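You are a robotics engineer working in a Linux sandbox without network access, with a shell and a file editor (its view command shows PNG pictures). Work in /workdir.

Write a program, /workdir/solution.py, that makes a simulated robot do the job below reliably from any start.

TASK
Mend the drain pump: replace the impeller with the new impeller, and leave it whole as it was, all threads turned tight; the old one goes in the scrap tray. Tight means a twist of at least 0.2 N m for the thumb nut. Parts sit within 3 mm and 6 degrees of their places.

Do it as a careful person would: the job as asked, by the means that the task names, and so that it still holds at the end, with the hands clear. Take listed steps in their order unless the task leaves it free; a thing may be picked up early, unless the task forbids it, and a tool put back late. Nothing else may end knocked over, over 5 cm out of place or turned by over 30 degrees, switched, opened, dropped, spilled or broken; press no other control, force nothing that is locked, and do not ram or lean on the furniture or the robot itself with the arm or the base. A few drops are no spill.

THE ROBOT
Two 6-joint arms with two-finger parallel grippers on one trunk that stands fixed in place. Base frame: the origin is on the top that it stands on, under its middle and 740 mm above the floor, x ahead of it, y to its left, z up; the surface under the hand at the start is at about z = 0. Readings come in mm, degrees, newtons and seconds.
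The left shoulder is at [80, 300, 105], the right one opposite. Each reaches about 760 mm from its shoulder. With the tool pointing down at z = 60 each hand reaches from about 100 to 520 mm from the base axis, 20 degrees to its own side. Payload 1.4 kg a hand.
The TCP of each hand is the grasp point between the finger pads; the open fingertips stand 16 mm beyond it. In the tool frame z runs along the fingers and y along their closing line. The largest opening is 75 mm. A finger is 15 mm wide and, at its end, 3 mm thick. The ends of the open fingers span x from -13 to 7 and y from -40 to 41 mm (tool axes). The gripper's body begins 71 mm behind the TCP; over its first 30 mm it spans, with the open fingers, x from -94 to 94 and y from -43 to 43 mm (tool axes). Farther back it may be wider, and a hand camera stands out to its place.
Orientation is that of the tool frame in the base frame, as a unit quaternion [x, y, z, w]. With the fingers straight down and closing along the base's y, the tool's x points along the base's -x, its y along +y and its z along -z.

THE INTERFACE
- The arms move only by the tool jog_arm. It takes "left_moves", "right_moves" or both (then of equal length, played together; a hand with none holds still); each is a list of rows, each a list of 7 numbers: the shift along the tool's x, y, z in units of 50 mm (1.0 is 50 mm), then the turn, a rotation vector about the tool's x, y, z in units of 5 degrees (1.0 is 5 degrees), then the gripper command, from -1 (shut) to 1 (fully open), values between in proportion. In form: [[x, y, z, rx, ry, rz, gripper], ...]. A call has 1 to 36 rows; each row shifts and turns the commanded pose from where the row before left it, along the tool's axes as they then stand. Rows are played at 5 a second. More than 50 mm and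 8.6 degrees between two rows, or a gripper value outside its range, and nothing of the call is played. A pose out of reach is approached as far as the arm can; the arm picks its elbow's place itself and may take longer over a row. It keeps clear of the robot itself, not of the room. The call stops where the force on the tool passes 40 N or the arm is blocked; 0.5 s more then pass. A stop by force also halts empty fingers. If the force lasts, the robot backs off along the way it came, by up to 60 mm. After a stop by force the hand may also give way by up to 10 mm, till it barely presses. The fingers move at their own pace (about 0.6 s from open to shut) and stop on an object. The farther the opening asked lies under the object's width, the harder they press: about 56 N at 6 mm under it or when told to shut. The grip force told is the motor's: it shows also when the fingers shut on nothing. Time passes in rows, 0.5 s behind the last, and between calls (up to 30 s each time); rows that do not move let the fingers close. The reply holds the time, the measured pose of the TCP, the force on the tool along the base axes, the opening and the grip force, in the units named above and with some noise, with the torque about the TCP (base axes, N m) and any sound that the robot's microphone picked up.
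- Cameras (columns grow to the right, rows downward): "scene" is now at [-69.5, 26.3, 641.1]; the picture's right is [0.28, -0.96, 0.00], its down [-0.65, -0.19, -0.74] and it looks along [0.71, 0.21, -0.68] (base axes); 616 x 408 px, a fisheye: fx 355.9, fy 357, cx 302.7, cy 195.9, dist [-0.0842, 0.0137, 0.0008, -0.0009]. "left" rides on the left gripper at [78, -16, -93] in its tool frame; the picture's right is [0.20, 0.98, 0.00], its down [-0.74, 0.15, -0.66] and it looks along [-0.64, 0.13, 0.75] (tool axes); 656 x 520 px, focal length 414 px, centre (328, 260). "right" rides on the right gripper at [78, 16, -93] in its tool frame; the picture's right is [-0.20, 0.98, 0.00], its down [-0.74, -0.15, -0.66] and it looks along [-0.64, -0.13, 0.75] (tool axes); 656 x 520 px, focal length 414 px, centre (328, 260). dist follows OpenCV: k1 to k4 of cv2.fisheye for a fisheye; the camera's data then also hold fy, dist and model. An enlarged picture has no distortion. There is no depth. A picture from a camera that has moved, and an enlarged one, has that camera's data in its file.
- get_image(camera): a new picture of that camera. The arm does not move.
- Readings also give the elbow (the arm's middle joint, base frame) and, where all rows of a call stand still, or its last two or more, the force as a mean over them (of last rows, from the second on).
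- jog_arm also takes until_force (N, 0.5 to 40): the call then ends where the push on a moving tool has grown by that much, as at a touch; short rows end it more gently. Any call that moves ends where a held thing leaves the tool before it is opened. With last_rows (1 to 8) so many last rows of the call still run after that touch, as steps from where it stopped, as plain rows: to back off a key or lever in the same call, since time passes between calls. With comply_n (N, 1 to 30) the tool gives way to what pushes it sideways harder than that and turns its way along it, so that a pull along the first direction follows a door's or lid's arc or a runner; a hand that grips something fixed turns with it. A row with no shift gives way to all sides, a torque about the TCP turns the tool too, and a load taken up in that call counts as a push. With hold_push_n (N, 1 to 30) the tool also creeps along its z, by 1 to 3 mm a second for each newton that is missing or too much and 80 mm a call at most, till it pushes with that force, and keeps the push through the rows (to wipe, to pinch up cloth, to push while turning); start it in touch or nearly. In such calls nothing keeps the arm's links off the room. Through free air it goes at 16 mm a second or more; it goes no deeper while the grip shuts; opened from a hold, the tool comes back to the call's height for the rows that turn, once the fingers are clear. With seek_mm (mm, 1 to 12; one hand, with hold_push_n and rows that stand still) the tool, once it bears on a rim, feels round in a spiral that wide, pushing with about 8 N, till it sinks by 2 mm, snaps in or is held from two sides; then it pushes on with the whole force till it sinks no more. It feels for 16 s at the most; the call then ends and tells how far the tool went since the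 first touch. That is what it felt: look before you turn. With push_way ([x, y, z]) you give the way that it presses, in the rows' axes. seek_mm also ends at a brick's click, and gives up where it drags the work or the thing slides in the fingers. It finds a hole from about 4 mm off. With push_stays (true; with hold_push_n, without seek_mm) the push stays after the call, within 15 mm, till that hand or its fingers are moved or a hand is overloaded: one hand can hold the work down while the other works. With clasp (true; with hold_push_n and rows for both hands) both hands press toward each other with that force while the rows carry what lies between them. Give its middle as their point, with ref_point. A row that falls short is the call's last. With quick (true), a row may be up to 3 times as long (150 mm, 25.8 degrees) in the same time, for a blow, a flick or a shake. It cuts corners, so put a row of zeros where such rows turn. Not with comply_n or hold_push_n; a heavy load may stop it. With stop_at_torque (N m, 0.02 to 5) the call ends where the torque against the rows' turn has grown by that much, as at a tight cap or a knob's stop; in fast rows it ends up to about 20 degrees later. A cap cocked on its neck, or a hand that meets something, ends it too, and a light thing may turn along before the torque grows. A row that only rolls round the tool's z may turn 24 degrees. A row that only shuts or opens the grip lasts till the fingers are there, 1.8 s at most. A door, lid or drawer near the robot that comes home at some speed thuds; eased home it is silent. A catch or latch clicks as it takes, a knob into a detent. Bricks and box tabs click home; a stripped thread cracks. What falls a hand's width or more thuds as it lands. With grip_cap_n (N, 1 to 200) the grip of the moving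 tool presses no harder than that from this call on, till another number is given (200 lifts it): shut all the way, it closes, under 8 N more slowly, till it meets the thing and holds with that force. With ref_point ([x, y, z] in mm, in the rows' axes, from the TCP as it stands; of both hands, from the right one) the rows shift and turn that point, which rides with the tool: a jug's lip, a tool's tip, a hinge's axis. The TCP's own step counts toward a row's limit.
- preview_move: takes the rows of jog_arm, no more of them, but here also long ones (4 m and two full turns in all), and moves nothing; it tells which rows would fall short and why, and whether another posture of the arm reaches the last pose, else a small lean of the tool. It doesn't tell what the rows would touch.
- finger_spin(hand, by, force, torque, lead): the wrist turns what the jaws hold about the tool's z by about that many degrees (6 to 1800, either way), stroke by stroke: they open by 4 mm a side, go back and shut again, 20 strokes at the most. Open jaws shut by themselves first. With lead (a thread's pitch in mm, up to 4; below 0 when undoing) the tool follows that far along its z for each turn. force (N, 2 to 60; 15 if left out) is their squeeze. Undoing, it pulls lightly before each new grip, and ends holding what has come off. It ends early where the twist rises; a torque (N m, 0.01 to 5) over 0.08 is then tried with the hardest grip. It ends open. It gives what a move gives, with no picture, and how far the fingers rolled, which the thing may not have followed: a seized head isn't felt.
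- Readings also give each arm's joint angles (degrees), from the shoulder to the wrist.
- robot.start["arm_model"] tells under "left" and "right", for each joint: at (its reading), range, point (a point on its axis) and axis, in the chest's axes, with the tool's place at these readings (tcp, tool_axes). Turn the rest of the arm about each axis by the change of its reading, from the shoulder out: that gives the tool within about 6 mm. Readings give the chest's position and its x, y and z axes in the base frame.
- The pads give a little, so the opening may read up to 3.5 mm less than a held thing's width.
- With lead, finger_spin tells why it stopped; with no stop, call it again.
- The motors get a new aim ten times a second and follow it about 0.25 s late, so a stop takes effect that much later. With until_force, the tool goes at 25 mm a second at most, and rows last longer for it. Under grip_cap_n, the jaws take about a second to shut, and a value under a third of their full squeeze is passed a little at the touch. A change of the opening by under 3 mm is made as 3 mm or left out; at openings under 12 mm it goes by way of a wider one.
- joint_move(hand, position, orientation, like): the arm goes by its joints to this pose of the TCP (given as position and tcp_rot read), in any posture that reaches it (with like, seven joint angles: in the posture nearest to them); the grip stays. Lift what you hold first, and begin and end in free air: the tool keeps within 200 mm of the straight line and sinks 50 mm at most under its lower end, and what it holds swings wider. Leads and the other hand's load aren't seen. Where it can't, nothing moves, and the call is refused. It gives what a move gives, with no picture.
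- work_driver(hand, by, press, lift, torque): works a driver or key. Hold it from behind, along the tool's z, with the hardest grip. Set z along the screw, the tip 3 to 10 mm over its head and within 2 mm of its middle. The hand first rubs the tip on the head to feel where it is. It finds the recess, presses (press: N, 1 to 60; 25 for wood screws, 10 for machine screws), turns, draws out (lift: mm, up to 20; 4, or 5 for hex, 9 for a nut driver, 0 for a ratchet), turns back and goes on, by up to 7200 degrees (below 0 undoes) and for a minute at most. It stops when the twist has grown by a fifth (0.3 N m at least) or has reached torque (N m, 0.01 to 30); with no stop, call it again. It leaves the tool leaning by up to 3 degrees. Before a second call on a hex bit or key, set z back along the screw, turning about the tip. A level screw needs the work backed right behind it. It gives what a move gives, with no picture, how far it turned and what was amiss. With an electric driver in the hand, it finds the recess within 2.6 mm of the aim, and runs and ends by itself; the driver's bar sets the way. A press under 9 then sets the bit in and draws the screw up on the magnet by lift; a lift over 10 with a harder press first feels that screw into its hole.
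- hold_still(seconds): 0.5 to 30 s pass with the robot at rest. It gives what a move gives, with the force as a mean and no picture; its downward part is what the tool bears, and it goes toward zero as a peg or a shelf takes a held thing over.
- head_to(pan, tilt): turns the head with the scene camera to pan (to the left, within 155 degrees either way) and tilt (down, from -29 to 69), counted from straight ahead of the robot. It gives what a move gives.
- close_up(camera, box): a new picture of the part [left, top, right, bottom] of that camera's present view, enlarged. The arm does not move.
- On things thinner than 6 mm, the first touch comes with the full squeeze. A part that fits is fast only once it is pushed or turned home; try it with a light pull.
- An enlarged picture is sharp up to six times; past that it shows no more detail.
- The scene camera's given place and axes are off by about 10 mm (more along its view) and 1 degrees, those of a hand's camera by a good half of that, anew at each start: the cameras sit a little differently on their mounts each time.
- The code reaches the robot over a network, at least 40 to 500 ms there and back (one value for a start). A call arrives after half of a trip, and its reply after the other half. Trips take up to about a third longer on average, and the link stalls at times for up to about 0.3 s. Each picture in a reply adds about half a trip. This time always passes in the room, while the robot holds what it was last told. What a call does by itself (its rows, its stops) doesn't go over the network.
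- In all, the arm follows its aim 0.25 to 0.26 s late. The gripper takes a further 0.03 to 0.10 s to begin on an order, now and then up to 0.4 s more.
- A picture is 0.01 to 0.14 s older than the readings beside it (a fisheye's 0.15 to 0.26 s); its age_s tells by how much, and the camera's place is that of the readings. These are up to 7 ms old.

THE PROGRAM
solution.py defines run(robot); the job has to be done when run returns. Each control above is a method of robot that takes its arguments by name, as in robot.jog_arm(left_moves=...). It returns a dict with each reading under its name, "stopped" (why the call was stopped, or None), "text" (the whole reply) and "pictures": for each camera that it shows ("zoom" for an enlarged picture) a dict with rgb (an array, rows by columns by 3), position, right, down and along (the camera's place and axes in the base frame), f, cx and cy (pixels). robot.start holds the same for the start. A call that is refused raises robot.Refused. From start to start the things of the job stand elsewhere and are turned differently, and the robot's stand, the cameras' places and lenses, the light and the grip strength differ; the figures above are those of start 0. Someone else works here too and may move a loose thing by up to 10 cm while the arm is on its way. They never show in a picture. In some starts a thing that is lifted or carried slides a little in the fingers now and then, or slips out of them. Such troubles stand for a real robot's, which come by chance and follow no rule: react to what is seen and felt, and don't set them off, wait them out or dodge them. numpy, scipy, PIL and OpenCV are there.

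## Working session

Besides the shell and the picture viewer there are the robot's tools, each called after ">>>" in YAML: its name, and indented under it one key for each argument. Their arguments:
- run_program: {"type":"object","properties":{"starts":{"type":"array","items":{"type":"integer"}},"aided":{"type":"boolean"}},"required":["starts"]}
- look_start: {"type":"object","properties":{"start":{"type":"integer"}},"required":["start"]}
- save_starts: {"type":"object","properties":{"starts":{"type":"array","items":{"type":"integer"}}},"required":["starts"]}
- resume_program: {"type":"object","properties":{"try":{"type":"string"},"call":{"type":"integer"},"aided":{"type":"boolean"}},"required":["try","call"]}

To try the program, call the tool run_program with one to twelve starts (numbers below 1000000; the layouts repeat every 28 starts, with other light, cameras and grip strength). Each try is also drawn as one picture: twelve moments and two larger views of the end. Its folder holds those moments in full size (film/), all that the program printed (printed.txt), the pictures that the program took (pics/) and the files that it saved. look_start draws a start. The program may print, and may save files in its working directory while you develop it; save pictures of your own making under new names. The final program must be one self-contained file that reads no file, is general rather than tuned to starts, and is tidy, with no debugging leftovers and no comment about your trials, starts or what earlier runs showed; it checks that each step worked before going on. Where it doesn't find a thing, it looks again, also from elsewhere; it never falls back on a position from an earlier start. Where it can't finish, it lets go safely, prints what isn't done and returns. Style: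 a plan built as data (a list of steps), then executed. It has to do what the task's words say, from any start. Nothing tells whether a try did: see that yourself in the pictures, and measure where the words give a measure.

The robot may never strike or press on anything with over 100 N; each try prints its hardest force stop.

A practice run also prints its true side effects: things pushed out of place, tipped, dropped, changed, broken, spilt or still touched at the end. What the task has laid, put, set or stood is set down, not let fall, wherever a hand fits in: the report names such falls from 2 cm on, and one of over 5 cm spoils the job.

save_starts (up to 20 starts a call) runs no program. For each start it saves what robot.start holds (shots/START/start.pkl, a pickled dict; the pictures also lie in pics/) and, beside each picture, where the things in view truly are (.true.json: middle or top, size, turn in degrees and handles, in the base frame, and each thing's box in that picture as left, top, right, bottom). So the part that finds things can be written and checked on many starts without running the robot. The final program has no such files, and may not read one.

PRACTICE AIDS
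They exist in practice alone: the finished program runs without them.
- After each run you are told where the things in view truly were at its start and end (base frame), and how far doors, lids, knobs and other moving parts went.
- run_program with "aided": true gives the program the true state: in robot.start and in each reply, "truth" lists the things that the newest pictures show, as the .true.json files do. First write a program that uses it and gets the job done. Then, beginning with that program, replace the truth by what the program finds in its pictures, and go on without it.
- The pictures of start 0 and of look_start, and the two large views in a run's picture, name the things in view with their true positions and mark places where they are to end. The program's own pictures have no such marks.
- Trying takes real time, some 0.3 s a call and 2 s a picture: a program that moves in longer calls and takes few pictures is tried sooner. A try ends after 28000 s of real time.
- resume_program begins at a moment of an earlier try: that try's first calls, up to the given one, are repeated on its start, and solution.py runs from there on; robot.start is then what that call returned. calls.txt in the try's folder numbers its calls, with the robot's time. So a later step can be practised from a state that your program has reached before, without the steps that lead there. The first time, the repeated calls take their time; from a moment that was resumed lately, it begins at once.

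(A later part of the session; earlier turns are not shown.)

```bash
cd /workdir && cat src/30_vision.py src/50_things.py
```

```text
# ------------------------------------------------ fitting shapes to pictures

Edges = namedtuple('Edges', 'points pixels normals weights')
Fit = namedtuple('Fit', 'pose cov score count')
POOR_IN_SHADING = 'black', 'orange', 'red'
SEEN, FOUND, SURELY_FOUND = .5, .6, .75  # scores of a fit


class Picture:
    """A picture without distortion. Poses given to it are in its camera's frame."""

    def __init__(self, data, scale=1):
        self.rgb = cv2.resize(data['rgb'], None, fx=scale, fy=scale, interpolation=cv2.INTER_AREA)
        self.f, self.centre = data['f'] * scale, np.array([data['cx'], data['cy']]) * scale - .5
        self.size = np.array(self.rgb.shape[1::-1])
        U, _, V = np.linalg.svd(np.c_[data['right'], data['down'], data['along']])
        self.camera = frame(U @ V, data['position'])
        self.hidden = np.zeros(self.rgb.shape[:2], np.uint8)
        root = np.sqrt(cv2.GaussianBlur(self.rgb.astype(np.float32), (0, 0), .7) + 8)
        grey = root.mean(2, keepdims=True)
        self.tones = np.concatenate([grey, 1.2 * (root - grey)], 2)
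        self.ridge_maps = None

    def project(self, points):
        return points[..., :2] / np.maximum(points[..., 2:], 1) * self.f + self.centre

    def rays(self, pixels):
        return np.c_[(pixels - self.centre) / self.f, np.ones(len(pixels))]

    def hide(self, points, margin):
        """Leave the hull of these points out of all fits."""
        hull = cv2.convexHull(self.project(points).clip(-5000, 5000).astype(np.int32))
        cv2.fillConvexPoly(self.hidden, hull, 1)
        cv2.polylines(self.hidden, [hull], True, 1, 2 * margin)

    def shows(self, pixels):
        inside = ((pixels > 4) & (pixels < self.size - 5)).all(1)
        u, v = pixels[inside].round().astype(int).T
        inside[inside] = self.hidden[v, u] == 0
        return inside

    def cast(self, bodies, pixels):
        """Depth, solid's number and face normal of the first thing under each pixel."""
        rays = self.rays(pixels)
        depth, which, normal = np.full(len(rays), 1e9), np.full(len(rays), -1), np.zeros((len(rays), 3))
        for k, (solid, T) in enumerate((s, T) for shape, T in bodies for s in shape):
            R = T[:3, :3] @ solid.R
            o, d = -(act(T, solid.centre) @ R) / solid.half, rays @ R / solid.half
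            d[abs(d) < 1e-12] = 1e-12
            a, b = (-1 - o) / d, (1 - o) / d
            near, far = np.minimum(a, b), np.maximum(a, b)
            if solid.round:
                A, B = d[:, 0] ** 2 + d[:, 1] ** 2, d[:, :2] @ o[:2]
                D = B * B - A * (o[:2] @ o[:2] - 1)
                root = np.sqrt(np.maximum(D, 0))
                near[:, 0] = near[:, 1] = np.where(D > 0, (-B - root) / A, 1e9)
                far[:, 0] = far[:, 1] = (root - B) / A
            t = near.max(1)
            hit = np.flatnonzero((t < far.min(1)) & (t > 0) & (t < depth))
            face = near[hit].argmax(1)
            n = np.eye(3)[face] * -np.sign(d[hit])
            if solid.round:
                n = np.where(face[:, None] < 2, (o + t[hit, None] * d[hit]) * [1, 1, 0], n)
            depth[hit], which[hit], normal[hit] = t[hit], k, n @ R.T
        return depth, which, normal

    def across(self, T, points, tangents):
        """Pixels and edge normals of points, and whether their edge is seen from its side."""
        seen = act(T, points)
        pixels = self.project(seen)
        step = self.project(act(T, points + .1 * tangents)) - pixels
        length = norm(step, 1) + 1e-9
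        return pixels, step[:, ::-1] * [1, -1] / length[:, None], (seen[:, 2] > 20) & (length * seen[:, 2] > .02 * self.f)

    def edges(self, shape, T, others=(), gap=3.5):
        """The edges of a shape that should show, every few pixels."""
        step = gap * norm(act(T, shape[0].centre)) / self.f
        lines = [outline(solid, inv(T)[:3, 3], step) for solid in shape]
        points, tangents = (np.vstack(part) for part in zip(*lines))
        owner = np.repeat(np.arange(len(shape)), [len(p) for p, _ in lines])
        pixels, normals, ok = self.across(T, points, tangents)
        ok &= self.shows(pixels)
        points, owner, pixels, normals = points[ok], owner[ok], pixels[ok], normals[ok]
        bodies = [(shape, T), *others]
        beside = pixels + np.array([-2.5, -.3, .3, 2.5])[:, None, None] * normals
        depth, which, face = self.cast(bodies, beside.reshape(-1, 2))
        depth, which, face = depth.reshape(4, -1), which.reshape(4, -1), face.reshape(4, -1, 3)
        colour = np.array([s.colour for body in bodies for s in body[0]] + [''])[which]
        crease = ((face[:-1] * face[1:]).sum(2) < .6) & (which[:-1] >= 0) & (which[1:] >= 0) & (colour[1:] != 'red')
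        contrast = colour[:-1] != colour[1:]
        ok = (which[1:3] == owner).any(0) & (depth[1:3].min(0) > act(T, points)[:, 2] - 2.5)
        ok &= ~(crease | contrast)[::2].any(0)
        ok &= contrast[1] | ((crease[1] | (abs(depth[1] - depth[2]) > 4)) & ~np.isin(colour[1], POOR_IN_SHADING))
        return Edges(points[ok], pixels[ok], normals[ok], np.where(contrast[1], 1, .5)[ok])

    def match(self, edges, reach):
        """For each edge point the nearest strong change of tone across it, and its strength."""
        steps = np.arange(-reach - 2, reach + 2.01, .5)
        along, profile = edges.normals[:, ::-1] * [1, -1], 0
        for k in (-1.2, 0, 1.2):
            at = ((edges.pixels + k * along)[:, None] + steps[:, None] * edges.normals[:, None]).astype(np.float32)
            profile = profile + cv2.remap(self.tones, at, None, cv2.INTER_LINEAR, borderMode=cv2.BORDER_REPLICATE) / 3
        change, steps = norm(profile[:, 4:] - profile[:, :-4], 2), steps[3:-3]
        before, here, after = change[:, :-2], change[:, 1:-1], change[:, 2:]
        merit = ((here >= after) & (here > before)) * np.minimum(here, 2) * np.exp(-.5 * (steps / (.8 * reach)) ** 2)
        best = np.arange(len(merit)), merit.argmax(1)
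        a, b, c = before[best], here[best], after[best]
        offset = steps[best[1]] + .25 * np.clip((a - c) / np.minimum(a - 2 * b + c, -1e-6), -1, 1)
        return edges.pixels + offset[:, None] * edges.normals, (merit[best] > 0) * np.clip((b - .25) / .75, 0, 1)

    def support(self, edges):
        """Roughly, how many more edge points the picture bears out than not."""
        if not len(edges.points):
            return 0
        goals, strength = self.match(edges, 3)
        return (strength * (norm(goals - edges.pixels, 1) < 2) - .45) @ edges.weights

    def ridges(self):
        """Half-size maps of edge strength, for eight directions."""
        if self.ridge_maps is None:
            soft = cv2.GaussianBlur(self.tones, (0, 0), 1.2)
            gx, gy = cv2.Sobel(soft, -1, 1, 0) / 8, cv2.Sobel(soft, -1, 0, 1) / 8
            maps = []
            for angle in np.arange(8) * np.pi / 8:
                c, s = np.float32([np.cos(angle), np.sin(angle)])
                m = np.clip(norm(gx * c + gy * s, 2) - 1.5 * norm(gy * c - gx * s, 2), 0, .35) * (self.hidden == 0)
                m = cv2.GaussianBlur(cv2.dilate(m, np.ones((3, 3))), (0, 0), 1.5)[::2, ::2]
                maps.append(m - .7 * cv2.blur(m, (15, 15)))
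            self.ridge_maps = np.array(maps)
        return self.ridge_maps

    def slide(self, edges, T, reach, scales):
        """Votes and poses, got by sliding and scaling the edges over the picture."""
        k, pad = int(reach / 2), 40
        maps = np.pad(self.ridges(), ((0, 0), (k + pad, k + pad), (k + pad, k + pad)))
        way = np.round(np.arctan2(edges.normals[:, 1], edges.normals[:, 0]) / np.pi * 8).astype(int) % 8
        middle = act(T, edges.points.mean(0))
        for scale in scales:
            scaled = frame(p=middle * (1 / scale - 1)) @ T
            at = (self.project(act(scaled, edges.points)) / 2).round().astype(int) + pad
            at = at.clip(0, np.array(maps.shape[:0:-1]) - 2 * k - 1)
            votes = sum(w * maps[a, v:v + 2 * k + 1, u:u + 2 * k + 1] for (u, v), a, w in zip(at, way, edges.weights))
            v, u = np.unravel_index(votes.argmax(), votes.shape)
            step = np.array([u - k, v - k]) * 2 * middle[2] / scale / self.f
            yield votes.max() / np.sqrt(edges.weights.sum()), shift(*step) @ scaled

    def refine(self, edges_at, expected, cov, T, reaches):
        """Pull a pose onto the picture's edges; cov tells how far it may be from the expected one."""
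        trust = np.linalg.inv(cov)
        for reach in reaches:
            edges = edges_at(T)
            if len(edges.points) < 12:
                return Fit(expected, cov, 0, 0)
            goals, strength = self.match(edges, reach)
            strength = strength * edges.weights
            for _ in range(4):
                seen = act(T, edges.points)
                miss = ((goals - self.project(seen)) * edges.normals).sum(1)
                slope = np.c_[edges.normals, -(edges.normals * seen[:, :2]).sum(1) / seen[:, 2]]
                slope = slope * (self.f / seen[:, 2:]) @ T[:3, :3]
                J = np.c_[slope, np.radians(np.cross(edges.points, slope))]
                w = strength / (1 + (miss / max(.6, reach / 3)) ** 2) ** 2 / 3
                H = J.T @ (J * w[:, None]) + trust
                T = T @ twist(np.linalg.solve(H, J.T @ (w * miss) - trust @ untwist(inv(expected) @ T)))
        return Fit(T, np.linalg.inv(H), (strength * (abs(miss) < 1)).sum() / edges.weights.sum(), len(miss))

    def fit(self, edges_at, expected, cov, wide=0, scales=(.89, .925, .96, 1, 1.04, 1.08, 1.12), turns=(np.eye(3),)):
        """The best pose near the expected one, or within so many pixels of it at one of these turns."""
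        slid = []
        for guess in [expected @ frame(turn) for turn in turns if wide]:
            edges = edges_at(guess)
            if len(edges.points) >= 12:
                slid += [(votes, guess, T) for votes, T in self.slide(edges, guess, wide, scales)]
        starts = [(0, expected, expected), *sorted(slid, key=lambda start: -start[0])[:4]]
        return max((self.refine(edges_at, guess, cov, T, (10, 8, 6, 4, 3, 2)) for _, guess, T in starts),
                   key=lambda fit: fit.score)


def outline(solid, eye, step):
    """Points and tangents on a solid's edges and silhouettes."""
    points, tangents = [], []

    def line(through, axis):
        n = max(1, int(2 * solid.half[axis] / step))
        row = np.tile(np.array(through, float), (n, 1))
        row[:, axis] = (np.arange(n) + .5) / n * 2 - 1
        points.append(row)
        tangents.append(np.tile(np.eye(3)[axis], (n, 1)))

    if solid.round:
        a = np.linspace(0, 2 * np.pi, max(10, int(2 * np.pi * solid.half[0] / step)), endpoint=False)
        for end in both(1):
            points.append(np.c_[np.cos(a), np.sin(a), np.full(len(a), end)])
            tangents.append(np.c_[-np.sin(a), np.cos(a), 0 * a])
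        x, y, _ = (eye - solid.centre) @ solid.R / solid.half
        if np.hypot(x, y) > 1:
            for a in np.arctan2(y, x) + np.array(both(np.arccos(1 / np.hypot(x, y)))):
                line((np.cos(a), np.sin(a), 0), 2)
    else:
        for axis in range(3):
            for u in both(1):
                for v in both(1):
                    line(np.insert([u, v], axis, 0), axis)
    return np.vstack(points) * solid.half @ solid.R.T + solid.centre, np.vstack(tangents) @ solid.R.T


def finger_edges(picture, T, width):
    """The silhouettes of both fingers, as their own camera sees them."""
    points, tangents = [], []
    for side in both(1):
        for line in FINGER_EDGES:
            line = (line + [0, width / 2, 0]) * [1, side, 1]
            for a, b in zip(line[:-1], line[1:]):
                n = int(abs(a[2] - b[2]) / 1.5)
                points.append(a + (np.arange(n)[:, None] + .5) / n * (b - a))
                tangents.append(np.tile((b - a) / norm(b - a), (n, 1)))
    points = np.vstack(points)
    pixels, normals, ok = picture.across(T, points, np.vstack(tangents))
    ok &= picture.shows(pixels) & ((points[:, 0] > 0) | (np.sign(points[:, 1]) * inv(T)[1, 3] < width / 2 - 6))
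    return Edges(points[ok], pixels[ok], normals[ok], np.ones(ok.sum()))


def hide_gripper(picture, T, width):
    tip = [[5.4, 0, 17], [-7, 0, 17], [5.4, 3, 17], [5.4, 7.5, -8], [5.4, 0, -8], [-29, 1, -8]]
    root = [[5.4, 7.5, -8], [5.4, 0, -8], [-29, 1, -8], [5.5, 26, -52], [5.5, 26, -70], [5.5, 2, -70], [-78, 4, -60]]
    for side in both(1):
        for hull in (tip, root):
            picture.hide(act(T, (np.array(hull) + [0, width / 2, 0]) * [1, side, 1]), 4)
    picture.hide(act(T, [[x, y, z] for x in (-100, 4) for y in both(62) for z in (-57, -75)]), 4)


def spread(*deviations):
    return np.diag(np.square(np.array(deviations, float)))


# ------------------------------------------------------------------- things

# The height of the fingertips over a thing's foot, its width there, the opening to come with,
# the tool's headings from which it can be held, and how far the arm may strain to pull it off.
Grasp = namedtuple('Grasp', 'tips width opening turns pull')
ALL_ROUND = range(0, 360, 10)

# Where a part belongs on the pump, how far over that place it meets its stud or shaft,
# how far over it it comes to rest, and whether it has to be pressed home from there.
Seat = namedtuple('Seat', 'pose meets stays pressed')
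HOME, NEARLY_HOME = 2.5, 3.8

# The patch of colour that gives a thing away, and a lens through which its outline shows best.
Cue = namedtuple('Cue', 'rgb height radius alone lens', defaults=[1.6, np.asarray])


def log_colour(rgb):
    """Brightness, red over green and blue over green."""
    return np.log(np.add(rgb, 12.)) @ [[1 / 3, 1, 0], [1 / 3, -1, -1], [1 / 3, 0, 1]]


def only_red(rgb):
    return np.uint8(255 * np.clip(5 * log_colour(rgb)[..., [1, 1, 1]] - 1.6, 0, 1))


def without_print(rgb):
    return cv2.morphologyEx(rgb, cv2.MORPH_CLOSE, np.ones((21, 21)))


class Thing:
    """A thing that stands on the table, sits on the pump or is held by an arm."""

    def __init__(self, name, shape, cue, period=360, grasp=None, seat=None, spout=None):
        self.name, self.shape, self.cue, self.period = name, shape, cue, period
        self.grasp, self.seat, self.spout = grasp, seat, spout
        self.box = bounds([solid for solid in shape if bounds([solid])[2, 1] > 10])
        self.radius = abs(bounds(shape)[:2]).max()
        self.on = self.at = self.last_seen = None
        self.not_at = []

    def put(self, at, on=None):
        self.at, self.on = at, on

    def lose(self):
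        self.last_seen = self.pose
        self.put(None)

    @property
    def pose(self):
        return self.on.pose @ self.at if self.on else self.at

    @property
    def rise(self):
        """How high a part on the pump sits over its seat."""
        return self.at[2, 3] - self.seat.pose[2, 3]

    @property
    def in_place(self):
        """Whether it sits on the pump, as low as it can be put."""
        return isinstance(self.on, Thing) and self.rise < (1 if self.seat.pressed else self.seat.stays + NEARLY_HOME)

    def tool(self, yaw, tilt):
        """The tool's pose for holding the thing, in the thing's frame."""
        T = pointing_down((0, 0, 0), yaw, tilt)
        pad, tip = act(T, (-4, 0, 12)), act(T, [(5.4, 0, 18), (-7, 0, 18)])[:, 2].min()
        return shift(-pad[0], -pad[1], self.grasp.tips - tip) @ T

    def balls(self):
        """Points all over the thing's box, in the frame of what carries it."""
        grid = list(product(*(np.linspace(low, high, 3) for low, high in self.box)))
        return np.c_[act(self.at, grid), np.zeros(len(grid))]


def the_things():
    blue, white = (20, 45, 97), (140, 145, 145)
    nut = NUT, Cue((186, 165, 70), 12, 12), 10, Grasp(4.5, 25.4, 42, ALL_ROUND, 14)
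    body = Grasp(7, 55.5, OPEN, (0, 180), 40)
    hub = Grasp(13.5, 14.4, 32, ALL_ROUND, 60)
    shaft = Seat(shift(z=64), 15, 3.5, True)
    things = [
        Thing('pump', BASE, Cue(blue, 115, 28)),
        Thing('scrap tray', TRAY, Cue((100, 26, 28), 10, 45, lens=only_red), 180),
        Thing('leaflet', LEAFLET, Cue(white, 100, 150, 0, without_print), 120),
        Thing('new impeller', impeller('white'), Cue(white, 10, 17), 60, hub, shaft),
        Thing('old impeller', impeller('brown'), Cue((95, 75, 50), 10, 17), 60, hub, shaft),
        Thing('volute', VOLUTE, Cue((115, 120, 125), 22, 28), 360, body, Seat(shift(z=65), 73, 0, False), VOLUTE[2]),
        Thing('lint chamber', CHAMBER, Cue(blue, 22, 28), 360, body, Seat(shift(z=95), 43, 0, False), CHAMBER[2]),
        Thing('first thumb nut', *nut, Seat(shift(-STUD, 0, 125), 13, 5.5, False)),
        Thing('second thumb nut', *nut, Seat(shift(STUD, 0, 125), 13, 5.5, False))]
    return {thing.name: thing for thing in things}


# -------------------------------------------------------------- looking round

class View:
    """A whole picture of any camera, in which to look for things on the table."""

    def __init__(self, robot, name, pose=None):
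        self.robot, self.name = robot, name
        self.data = robot.get_image(camera=name)['pictures'][name]
        self.camera = Picture(self.data).camera if pose is None else pose
        self.size = np.array(self.data['rgb'].shape[1::-1])

    def pixels(self, points):
        data, p = self.data, act(inv(self.camera), points)
        off = norm(p[..., :2], -1) + 1e-9
        angle = np.minimum(np.arctan2(off, p[..., 2]), 1.3)
        far = angle * np.polyval([*data['dist'][::-1], 1], angle ** 2) if 'dist' in data else np.tan(angle)
        return p[..., :2] * (far / off)[..., None] * [data['f'], data.get('fy', data['f'])] + [data['cx'], data['cy']]

    def spots(self, cue, known):
        """The places, likeliest first, where a colour stands out; known solids count for little."""
        covered = np.zeros(self.size[::-1], np.uint8)
        for solid in known:
            hull = cv2.convexHull(self.pixels(outline(solid, self.camera[:3, 3], 20)[0]).astype(np.int32))
            cv2.fillConvexPoly(covered, hull, 1)
        wanted = log_colour(cue.rgb)
        tolerance = np.array([.7, *[.13 + .3 * norm(wanted[1:])] * 2])
        like = np.exp(-np.square((log_colour(self.data['rgb']) - wanted) / tolerance).sum(2))
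        like *= 1 - .85 * cv2.dilate(covered, np.ones((13, 13)))
        step = max(cue.radius / 5, 3)
        x, y = np.meshgrid(np.arange(-350, 600, step), np.arange(-600, 600, step))
        points = np.dstack([x, y, np.full_like(x, cue.height)])
        like = cv2.remap(like.astype(np.float32), self.pixels(points).astype(np.float32) - .5, None, cv2.INTER_LINEAR)
        patch, around = (cv2.GaussianBlur(like, (0, 0), size * cue.radius / step, borderType=cv2.BORDER_CONSTANT)
                         for size in (.6, 1.8))
        merit = patch - cue.alone * around
        peaks = (merit == cv2.dilate(merit, np.ones((7, 7)))) & (merit > .015)
        return points[peaks][np.argsort(-merit[peaks])]

    def close_up(self, point, radius):
        half = min(radius / norm(point - self.camera[:3, 3]) * self.data['f'], self.size.min() / 2)
        middle = self.pixels(point).clip(half, self.size - half)
        box = [int(value) for value in (*(middle - half), *(middle + half))]
        return self.robot.close_up(camera=self.name, box=box)['pictures']['zoom']

    def examine(self, thing, shape, spot, known):
        """The score and the place of a shape that stands on the table near a spot."""
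        data, eye = self.close_up(spot, thing.radius + 40 + thing.cue.radius), self.camera[:3, 3]
        data = dict(data, rgb=thing.cue.lens(data['rgb']))
        others, away = [(known, inv(self.camera))], spot - eye
        place = standing(spot, np.degrees(np.arctan2(away[1], away[0])) - 90)
        rough = Picture(data, min(1, 70 * norm(away) / thing.radius / data['f']))
        for picture, reach, scales, turns in (
                (rough, 40 + thing.cue.radius, (1,), np.arange(-thing.period / 2, thing.period / 2, 10)),
                (Picture(data), 8 + thing.radius / 8, (.975, 1, 1.025), np.arange(0, thing.period / 2 + 1, 90))):
            fit = picture.fit(lambda T: picture.edges(shape, T, others), inv(self.camera) @ place,
                              spread(25, 25, 20, 1.5, 1.5, 10), reach * picture.f / norm(away), scales, map(rz, turns))
            T = self.camera @ fit.pose
            place = standing(eye + (T[:3, 3] - eye) * eye[2] / (eye[2] - T[2, 3]), heading(T))
        in_sight = fit.count / max(len(picture.edges(shape, fit.pose).points), 80)
        return fit.score * min(in_sight / .6, 1), place
```

```bash
cd /workdir && cat src/60_bench.py src/70_scout.py
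```

```text
# ------------------------------------------------- the bench, and ways over it

OVER_TABLE, OVER_PUMP = 55, STUD_TOP + 12
TILTS = -25, -15, -5, 5, 10, 15, 20, 25, 30, 35
TOO_NEAR, WELL_CLEAR = 4, 20
LEAFLET_DOUBT = 12


def cramp(room):
    """What it costs to work with so many mm of room."""
    return np.exp(-max(room, TOO_NEAR) / 8) + (room < TOO_NEAR) * (10 + min(TOO_NEAR - room, 50) / 10)


class Bench:
    """What is known of the arms and the things, and the planning that goes by it."""

    def __init__(self, robot):
        self.robot, self.things = robot, the_things()
        self.arms = [Arm(robot, side) for side in SIDE]
        self.pump, self.head_error = self.things['pump'], np.eye(4)
        self.setbacks, self.chance = 0, np.random.default_rng(0)
        self.table_end = max(arm.pose[0, 3] for arm in self.arms)
        for part in self.things.values():
            if part.seat and part.name != 'new impeller':
                part.put(part.seat.pose, self.pump)

    def other(self, arm):
        return self.arms[arm is self.arms[0]]

    def carried(self, carrier):
        return [thing for thing in self.things.values() if thing.on is carrier]

    def whole(self, thing, without=None):
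        """A thing's shape with the parts that sit on it."""
        return sum((moved(part.shape, part.at) for part in self.carried(thing) if part is not without), thing.shape)

    def solids(self, without=None):
        return [solid for thing in self.carried(None) if thing.at is not None and thing is not without
                for solid in moved(self.whole(thing, without), thing.at)]

    def whim(self):
        """A random cost, so that a choice that led to a setback isn't simply made again."""
        return .3 * self.setbacks * self.chance.random()

    def clearance(self, arm, opening, solids, floor, other_q, load=()):
        """A function of an arm's readings: how far it is from the robot and from the solids that top a floor."""
        leaflet = self.things['leaflet']
        if leaflet.at is not None:
            solids = solids + moved(grown(LEAFLET[:1], LEAFLET_DOUBT), leaflet.at)
        hand = np.vstack([hand_balls(arm.side, round(opening)), *(thing.balls() for thing in load)])
        robot = Obstacles(STAND + arm_solids(self.other(arm).side, other_q))
        room = Obstacles([rod('table', 2000, -200, -100), *(s for s in solids if bounds([s])[2, 1] > floor)])

        def clear(q):
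            balls, joints = arm_balls(arm.side, q, hand)
            own = Obstacles([strut(*joints[:2], 47)]).gaps(balls[:len(hand)])
            true_balls = arm_balls(arm.side, q + arm.offsets, hand)[0]
            return min(own.min() + TOO_NEAR, robot.gaps(balls).min() + TOO_NEAR, room.gaps(true_balls).min())
        return clear

    def way_clearance(self, arm, other_q):
        solids = [rod('table', 2000, -100, 35), *self.solids()]
        if self.pump.at is not None:
            solids += moved([block('studs', both(STUD + 8), both(28), (0, STUD_TOP))], self.pump.at)
        return self.clearance(arm, max(arm.opening, arm.width), solids, 34, other_q, self.carried(arm))

    def resting(self, arm):
        """Readings that put an arm out of the way."""
        clear = self.way_clearance(arm, self.other(arm).q)
        swings = SIDE[arm.side] * np.array([30, 45, 15, 60, 0])
        options = [inverse(arm.side, pointing_down(arm_root(arm.side) + rz(a) @ [190, 0, 45], a, 10)) for a in swings]
        return max(options, key=lambda q: min(clear(q), 1.5 * WELL_CLEAR))

    def over_pump(self, place):
        return (abs(act(inv(self.pump.at), place[:3, 3])[:2]) < [75, 50]).all()

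    def lift(self, place):
        """How far a thing has to rise from a place before it can travel."""
        return (OVER_PUMP if self.over_pump(place) else OVER_TABLE) - place[2, 3]

    def room_at(self, arm, thing, place, heights=None):
        """A function of the tool's pose on a thing: the room for coming down to it at this place."""
        clear = self.clearance(arm, thing.grasp.opening, self.solids(thing), place[2, 3] + thing.grasp.tips + 1,
                               self.resting(self.other(arm)))

        def room(tool):
            path = [arm.joints(shift(z=z) @ place @ tool) for z in heights or np.linspace(0, self.lift(place), 3)]
            free = min([4 * (min(map(joint_room, path)) - 2.5),
                        *(abs(q - end).max() / 2 - 4 for q in path for end in arm.dead_ends)])
            return free if free < 0 else min(free, *map(clear, path))
        return room

    def choose_grasp(self, thing, goal, spins):
        """The arm and the tool's pose that best take a thing and, if it can be done, also bring it to its goal."""
        options = []
        for arm in self.arms:
            here, there = self.room_at(arm, thing, thing.pose), spins and self.room_at(arm, thing, goal)
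            far = sum(norm((T[:3, 3] - arm_root(arm.side))[:2]) ** 2 for T in (thing.pose, goal)) / 1e6
            for tilt in TILTS:
                arriving = lru_cache(None)(lambda yaw: cramp(there(thing.tool(yaw, tilt))))
                for yaw in thing.grasp.turns:
                    tool = thing.tool(yaw, tilt)
                    room = here(tool)
                    if room > TOO_NEAR / 2:
                        cost = 2 * cramp(room) + min((arriving((yaw + spin) % 360) for spin in spins), default=0)
                        roll = arm.joints(thing.pose @ tool)[5]
                        options.append((cost + far + ((tilt - 12) / 45) ** 2 + (roll / 400) ** 2 + self.whim(), arm, tool))
        if not options:
            raise Trouble(f'no hand can get at the {thing.name}')
        return min(options, key=lambda option: option[0])[1:]

    def choose_spin(self, thing, goal, spins):
        """The room for bringing a held thing to its goal, and the goal's best turn for that."""
        room, arm = self.room_at(thing.on, thing, goal), thing.on
        options = [(room(frame(rz(spin)) @ inv(thing.at)), goal @ frame(rz(spin))) for spin in spins]
        return min(options, key=lambda o: cramp(o[0]) + (arm.joints(o[1] @ inv(thing.at))[5] / 400) ** 2 + self.whim())

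    def choose_spot(self, thing, near):
        """A free place on the table for a held thing, not far from a point."""
        arm, root = thing.on, arm_root(thing.on.side)
        spots = np.array(list(product(np.arange(110, self.table_end - 25, 20), range(-390, 391, 20), [8], [thing.radius])))
        free = Obstacles(self.solids(thing) + STAND).gaps(spots)
        reach = norm(spots[:, :2] - root[:2], 1)
        costs = 6 * np.maximum(60 - free, 0) + norm(spots[:, :2] - near[:2], 1) + 3 * np.maximum(abs(reach - 280) - 80, 0)
        options = []
        for i in np.argsort(costs)[:150:3]:
            room, place = self.choose_spin(thing, standing(spots[i]), range(0, 360, 30))
            options.append((costs[i] / 200 + cramp(room), place))
            if room > WELL_CLEAR:
                break
        return min(options, key=lambda option: option[0])[1]

    def choose_strokes(self, nut):
        """The arm and tilt with the widest range of headings for turning a nut; that range, and a heading to come with."""
        options, seat = [], self.pump.at @ nut.seat.pose
        for arm, tilt in product(self.arms, (5, 10, 15)):
            turning, coming = self.room_at(arm, nut, seat, [2]), self.room_at(arm, nut, seat)
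            way = act(inv(seat), arm_root(arm.side))
            yaws = np.degrees(np.arctan2(-way[1], -way[0])) + np.arange(-105, 106, 7.5)
            good = np.array([turning(nut.tool(yaw, tilt)) > 8 + 3 * self.setbacks for yaw in yaws])
            run = max(np.split(yaws, np.flatnonzero(np.diff(good)) + 1)[int(not good[0])::2], key=len, default=[0])
            room, entry = max((coming(nut.tool(yaw, tilt)), yaw) for yaw in run[::2])
            if run[-1] - run[0] >= 45 and room > TOO_NEAR:
                merit = run[-1] - run[0] - 2 * abs(tilt - 10) - norm(way[:2]) / 5
                options.append((merit, arm, tilt, run[0], run[-1], entry))
        if not options:
            raise Trouble(f'no hand can turn the {nut.name}')
        return max(options, key=lambda option: option[0])[1:]

    def choose_lookout(self, arm, point):
        """Readings at which an arm's camera looks at a point from a safe distance, or None."""
        clear = self.way_clearance(arm, self.resting(self.other(arm)))
        poses = [pointing_down([*point[:2], z] - rz(yaw) @ [far, 0, 0], yaw, tilt)
                 for yaw in range(0, 360, 15) for far, tilt in ((150, 10), (210, 10), (210, 25)) for z in (140, 170)]
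        options = [q for q in map(arm.joints, poses) if joint_room(q) > 4 and abs(q[0]) < 100]
        best = max(options, key=lambda q: min(clear(q), 50) - abs(q - arm.q).max() / 10, default=None)
        return best if best is not None and clear(best) > WELL_CLEAR else None

    def route(self, arm, goal):
        """The corners of an arm's way to a goal, well clear of everything once it is away from both ends."""
        clear, start = self.way_clearance(arm, self.other(arm).q), arm.q
        ends = [(q, clear(q) - 2) for q in (start, goal)]

        def free(a, b):
            steps = joint_steps(a, b, 2)
            return all(clear(q) >= min(WELL_CLEAR, *(room + abs(q - end).max() / 2 for end, room in ends))
                       for q in steps[::5] + steps)

        def length(vias):
            return sum(norm((b - a) * [2, 2, 2, 1, 1, .5]) for a, b in zip([start, *vias], [*vias, goal]))

        if free(start, goal):
            return [goal]
        vias = [start + (goal - start) * self.chance.choice([0, .5, 1]) + self.chance.normal(0, size, 6) * [1, 1, 1, 1, .2, 1]
                for size in np.linspace(4, 30, 200 * (1 + self.setbacks))]
        vias = sorted((q for q in vias if joint_room(q) > 3 and clear(q) > WELL_CLEAR), key=lambda q: length([q]))
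        firsts, lasts = [], []
        for q in vias:
            leaves, arrives = free(start, q), free(q, goal)
            if leaves and arrives:
                return [q, goal]
            firsts += [q] * leaves
            lasts += [q] * arrives
        for a, b in sorted(product(firsts, lasts), key=length)[:300]:
            if free(a, b):
                return [a, b, goal]
        raise Trouble(f'the {arm.side} arm has no clear way')


# --------------------------------------------------------- moving and seeing

HEAD_VIEWS = (0, 60), (55, 55), (-55, 55), (0, 38), (125, 64), (-125, 64)


class Scout(Bench):
    """Moves the arms over the bench, and keeps track of the things on it."""

    def way(self, arm, goal):
        """Readings, one for each row, that take an arm to a goal; it goes slower with a load."""
        corners, pace = [arm.q, *self.route(arm, goal)], 3 if self.carried(arm) else 5
        return [q for a, b in zip(corners, corners[1:]) for q in joint_steps(a, b, pace)]

    def swing(self, arm, goal):
        arm.follow(self.way(arm, goal))

    def rest(self, arm):
        goal = self.resting(arm)
        if abs(goal - arm.q).max() > 5:
            self.swing(arm, goal)

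    def travel(self, arm, aim):
        """Bring a tool to the pose that aim() gives, with a last look before it gets over the pump."""
        self.rest(self.other(arm))
        way = np.array(self.way(arm, arm.joints(aim())))
        far = [i for i, q in enumerate(way) if norm((forward(arm.side, q + arm.offsets) - aim())[:3, 3]) > 50]
        if far and self.over_pump(aim()):
            arm.follow(way[:far[-1] + 1])
            self.gauge(arm, 50)
            way = way[far[-1] + 1:] + arm.joints(aim()) - way[-1]
        arm.follow(way)

    def hover(self, arm, thing, tool):
        """Bring open fingers over a thing."""
        arm.opening = thing.grasp.opening
        self.travel(arm, lambda: shift(z=self.lift(thing.pose)) @ thing.pose @ tool)

    def head_views(self):
        for pan, tilt in HEAD_VIEWS:
            self.robot.head_to(pan=pan, tilt=tilt)
            view = View(self.robot, 'scene')
            view.camera = self.head_error @ view.camera
            yield view

    def hand_views(self, points):
        for point in points:
            for arm in sorted(self.arms, key=lambda arm: norm(arm_root(arm.side) - point)):
                q = self.choose_lookout(arm, point)
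                if q is not None:
                    self.rest(self.other(arm))
                    self.swing(arm, q)
                    yield View(self.robot, arm.side, arm.pose @ arm.eye)

    def all_views(self, near):
        if near is not None:
            arm = min(self.arms, key=lambda arm: norm((arm.pose - near)[:3, 3]))
            yield View(self.robot, arm.side, arm.pose @ arm.eye)
            yield from self.hand_views([near[:3, 3]])
        for arm in self.arms:
            self.rest(arm)
        yield from self.head_views()
        yield from self.hand_views([act(self.pump.at, (x, y, 0)) for x, y in ((0, 100), (0, -100), (130, 0), (-130, 0))])
        yield from self.hand_views([np.array([x, y, 0]) for x, y in product((150, 350), (-400, -200, 200, 400))])

    def search(self, things, views, enough):
        """Look for those of the things whose place isn't known, in one view after another, till each scores enough."""
        scores = {thing: FOUND for thing in things if thing.at is None}
        while min(scores.values(), default=1) <= enough and (view := next(views, None)):
            arms = [solid for arm in self.arms if arm.side != view.name for solid in arm_solids(arm.side, arm.q)]
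            robot = [MAST, *grown(arms, -14)]
            for thing, score in scores.items():
                if score <= enough:
                    scores[thing] = self.search_view(thing, view, self.solids(thing) + robot, score)

    def search_view(self, thing, view, known, best):
        """Place a thing where it shows best in a view, if that beats the best score so far. Returns the new best."""
        for spot in view.spots(thing.cue, known)[:4]:
            score, place = view.examine(thing, self.whole(thing), spot, known)
            refuted = view.name == 'scene' and any(norm((place - T)[:3, 3]) < 15 for T in thing.not_at)
            if score > best and not refuted:
                best = score
                thing.put(place)
            if best > SURELY_FOUND:
                break
        return best

    def find(self, thing):
        """Make sure that a thing's place is known."""
        if thing.at is None and thing.last_seen is not None and self.over_pump(thing.last_seen):
            self.search_seat(thing)
        self.search([thing], self.all_views(thing.last_seen), FOUND)
        if thing.at is None:
            raise Trouble(f'the {thing.name} is nowhere to be seen')

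    def search_seat(self, part):
        """See whether a part that got away over the pump sits on it."""
        part.put(shift(z=part.seat.stays / 2) @ part.seat.pose, self.pump)
        try:
            arm, tool = self.choose_grasp(part, part.pose, ())
            self.hover(arm, part, tool)
            if not self.check_seat(arm, arm.look(), part, 50):
                part.put(None)
        except (Trouble, self.robot.Refused):
            part.put(None)
            raise

    def others(self, picture, *shown):
        return [(thing.shape, inv(picture.camera) @ thing.pose)
                for thing in self.things.values() if thing.at is not None and thing not in shown]

    def see(self, arm, picture, thing, wide, slack=0, without=None):
        """Sight a thing on the table with its parts; it may be so many pixels or mm from its place."""
        parts = [part for part in self.carried(thing) if part is not without]
        fit, thing.at = arm.sight(picture, self.whole(thing, without), thing.at, self.others(picture, thing, *parts),
                                  wide, spread(slack, slack, 0, 0, 0, slack / 3))
        return fit.score > SEEN

    def faces_back(self, picture, thing):
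        """Tells whether a housing's spout shows on the side opposite to where it is expected."""
        poses = [inv(picture.camera) @ thing.pose @ frame(rz(turn)) for turn in (0, 180)]
        ahead, back = (picture.support(picture.edges([thing.spout], T, [(thing.shape, T)])) for T in poses)
        return back > ahead + 15

    def measure(self, picture, thing, cov, loose_cov, turns):
        """The score and the pose of a thing in the frame of what carries it. It may have shifted or turned."""
        others, expected = self.others(picture, thing), inv(picture.camera) @ thing.pose
        fit = partial(picture.fit, partial(picture.edges, thing.shape, others=others), expected)
        best = fit(cov)
        for enough, *search in (SURELY_FOUND, 40, (.96, 1, 1.04), turns), (SEEN, 70):
            if best.score < enough:
                shifted = fit(loose_cov, *search)
                best = shifted if shifted.score > best.score + .05 else best
        return best.score, inv(thing.on.pose) @ picture.camera @ best.pose

    def measure_grip(self, thing, picture):
        """Measure how a held thing sits in the fingers, where it may roll and pivot. Tells whether it shows there."""
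        pivots = Rotation.from_rotvec(np.outer(range(-12, 13, 4), thing.at[1, :3]), degrees=True).as_matrix()
        turns = [pivot @ rz(roll) for pivot in pivots for roll in range(-28, 29, 4) if abs(roll) <= thing.period / 2]
        score, at = self.measure(picture, thing, spread(2, 2, 2, 1, 1, 1), spread(4, 4, 4, 3, 3, 3), turns)
        if score > SEEN:
            thing.at = at
        return score > SEEN

    def check_grip(self, thing, picture):
        if not thing.on.holds(thing) or not self.measure_grip(thing, picture):
            raise Trouble(f'the {thing.name} is not in the fingers as it should be')

    def gauge(self, arm, wide=30):
        """Sight the pump, and measure what the arm holds in the same picture. Tells whether the pump was seen."""
        picture = arm.look()
        seen = self.see(arm, picture, self.pump, wide)
        for thing in self.carried(arm):
            self.check_grip(thing, picture)
        return seen

    def check_seat(self, arm, picture, part, wide):
        """Measure how a part sits on the pump: an impeller's heading, or else the height. Tells whether it is there."""
        if not self.see(arm, picture, self.pump, wide, without=part):
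            raise Trouble('the pump is not seen')
        turns = map(rz, range(-30, 30, 10) if part.seat.pressed else [0])
        score, at = self.measure(picture, part, spread(.8, .8, 2, .3, .3, 3), spread(1, 1, 6, 1, 1, 4), turns)
        if score > SEEN and part.seat.pressed:
            part.at = frame(rz(heading(at)), part.at[:3, 3])
        elif score > SEEN:
            rise = at[2, 3] - part.seat.pose[2, 3]
            part.at = shift(z=max(rise, 0) if part.seat.stays or rise > HOME else 0) @ part.seat.pose
        return score > SEEN

    def sight_again(self, arm, thing, wide=30, slack=0):
        """Sight a thing on the table or a part on the pump; if it's gone, forget its place."""
        picture = arm.look(thing.cue.lens)
        if thing.on is self.pump:
            there = self.check_seat(arm, picture, thing, wide)
        else:
            there = self.see(arm, picture, thing, wide, slack)
        if not there:
            thing.not_at.append(thing.pose)
            thing.lose()
            raise Trouble(f'the {thing.name} is not where it was')
        if thing.spout and not thing.on and self.faces_back(picture, thing):
            thing.at = thing.at @ frame(rz(180))
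            raise Trouble(f'the {thing.name} faces the other way')
```

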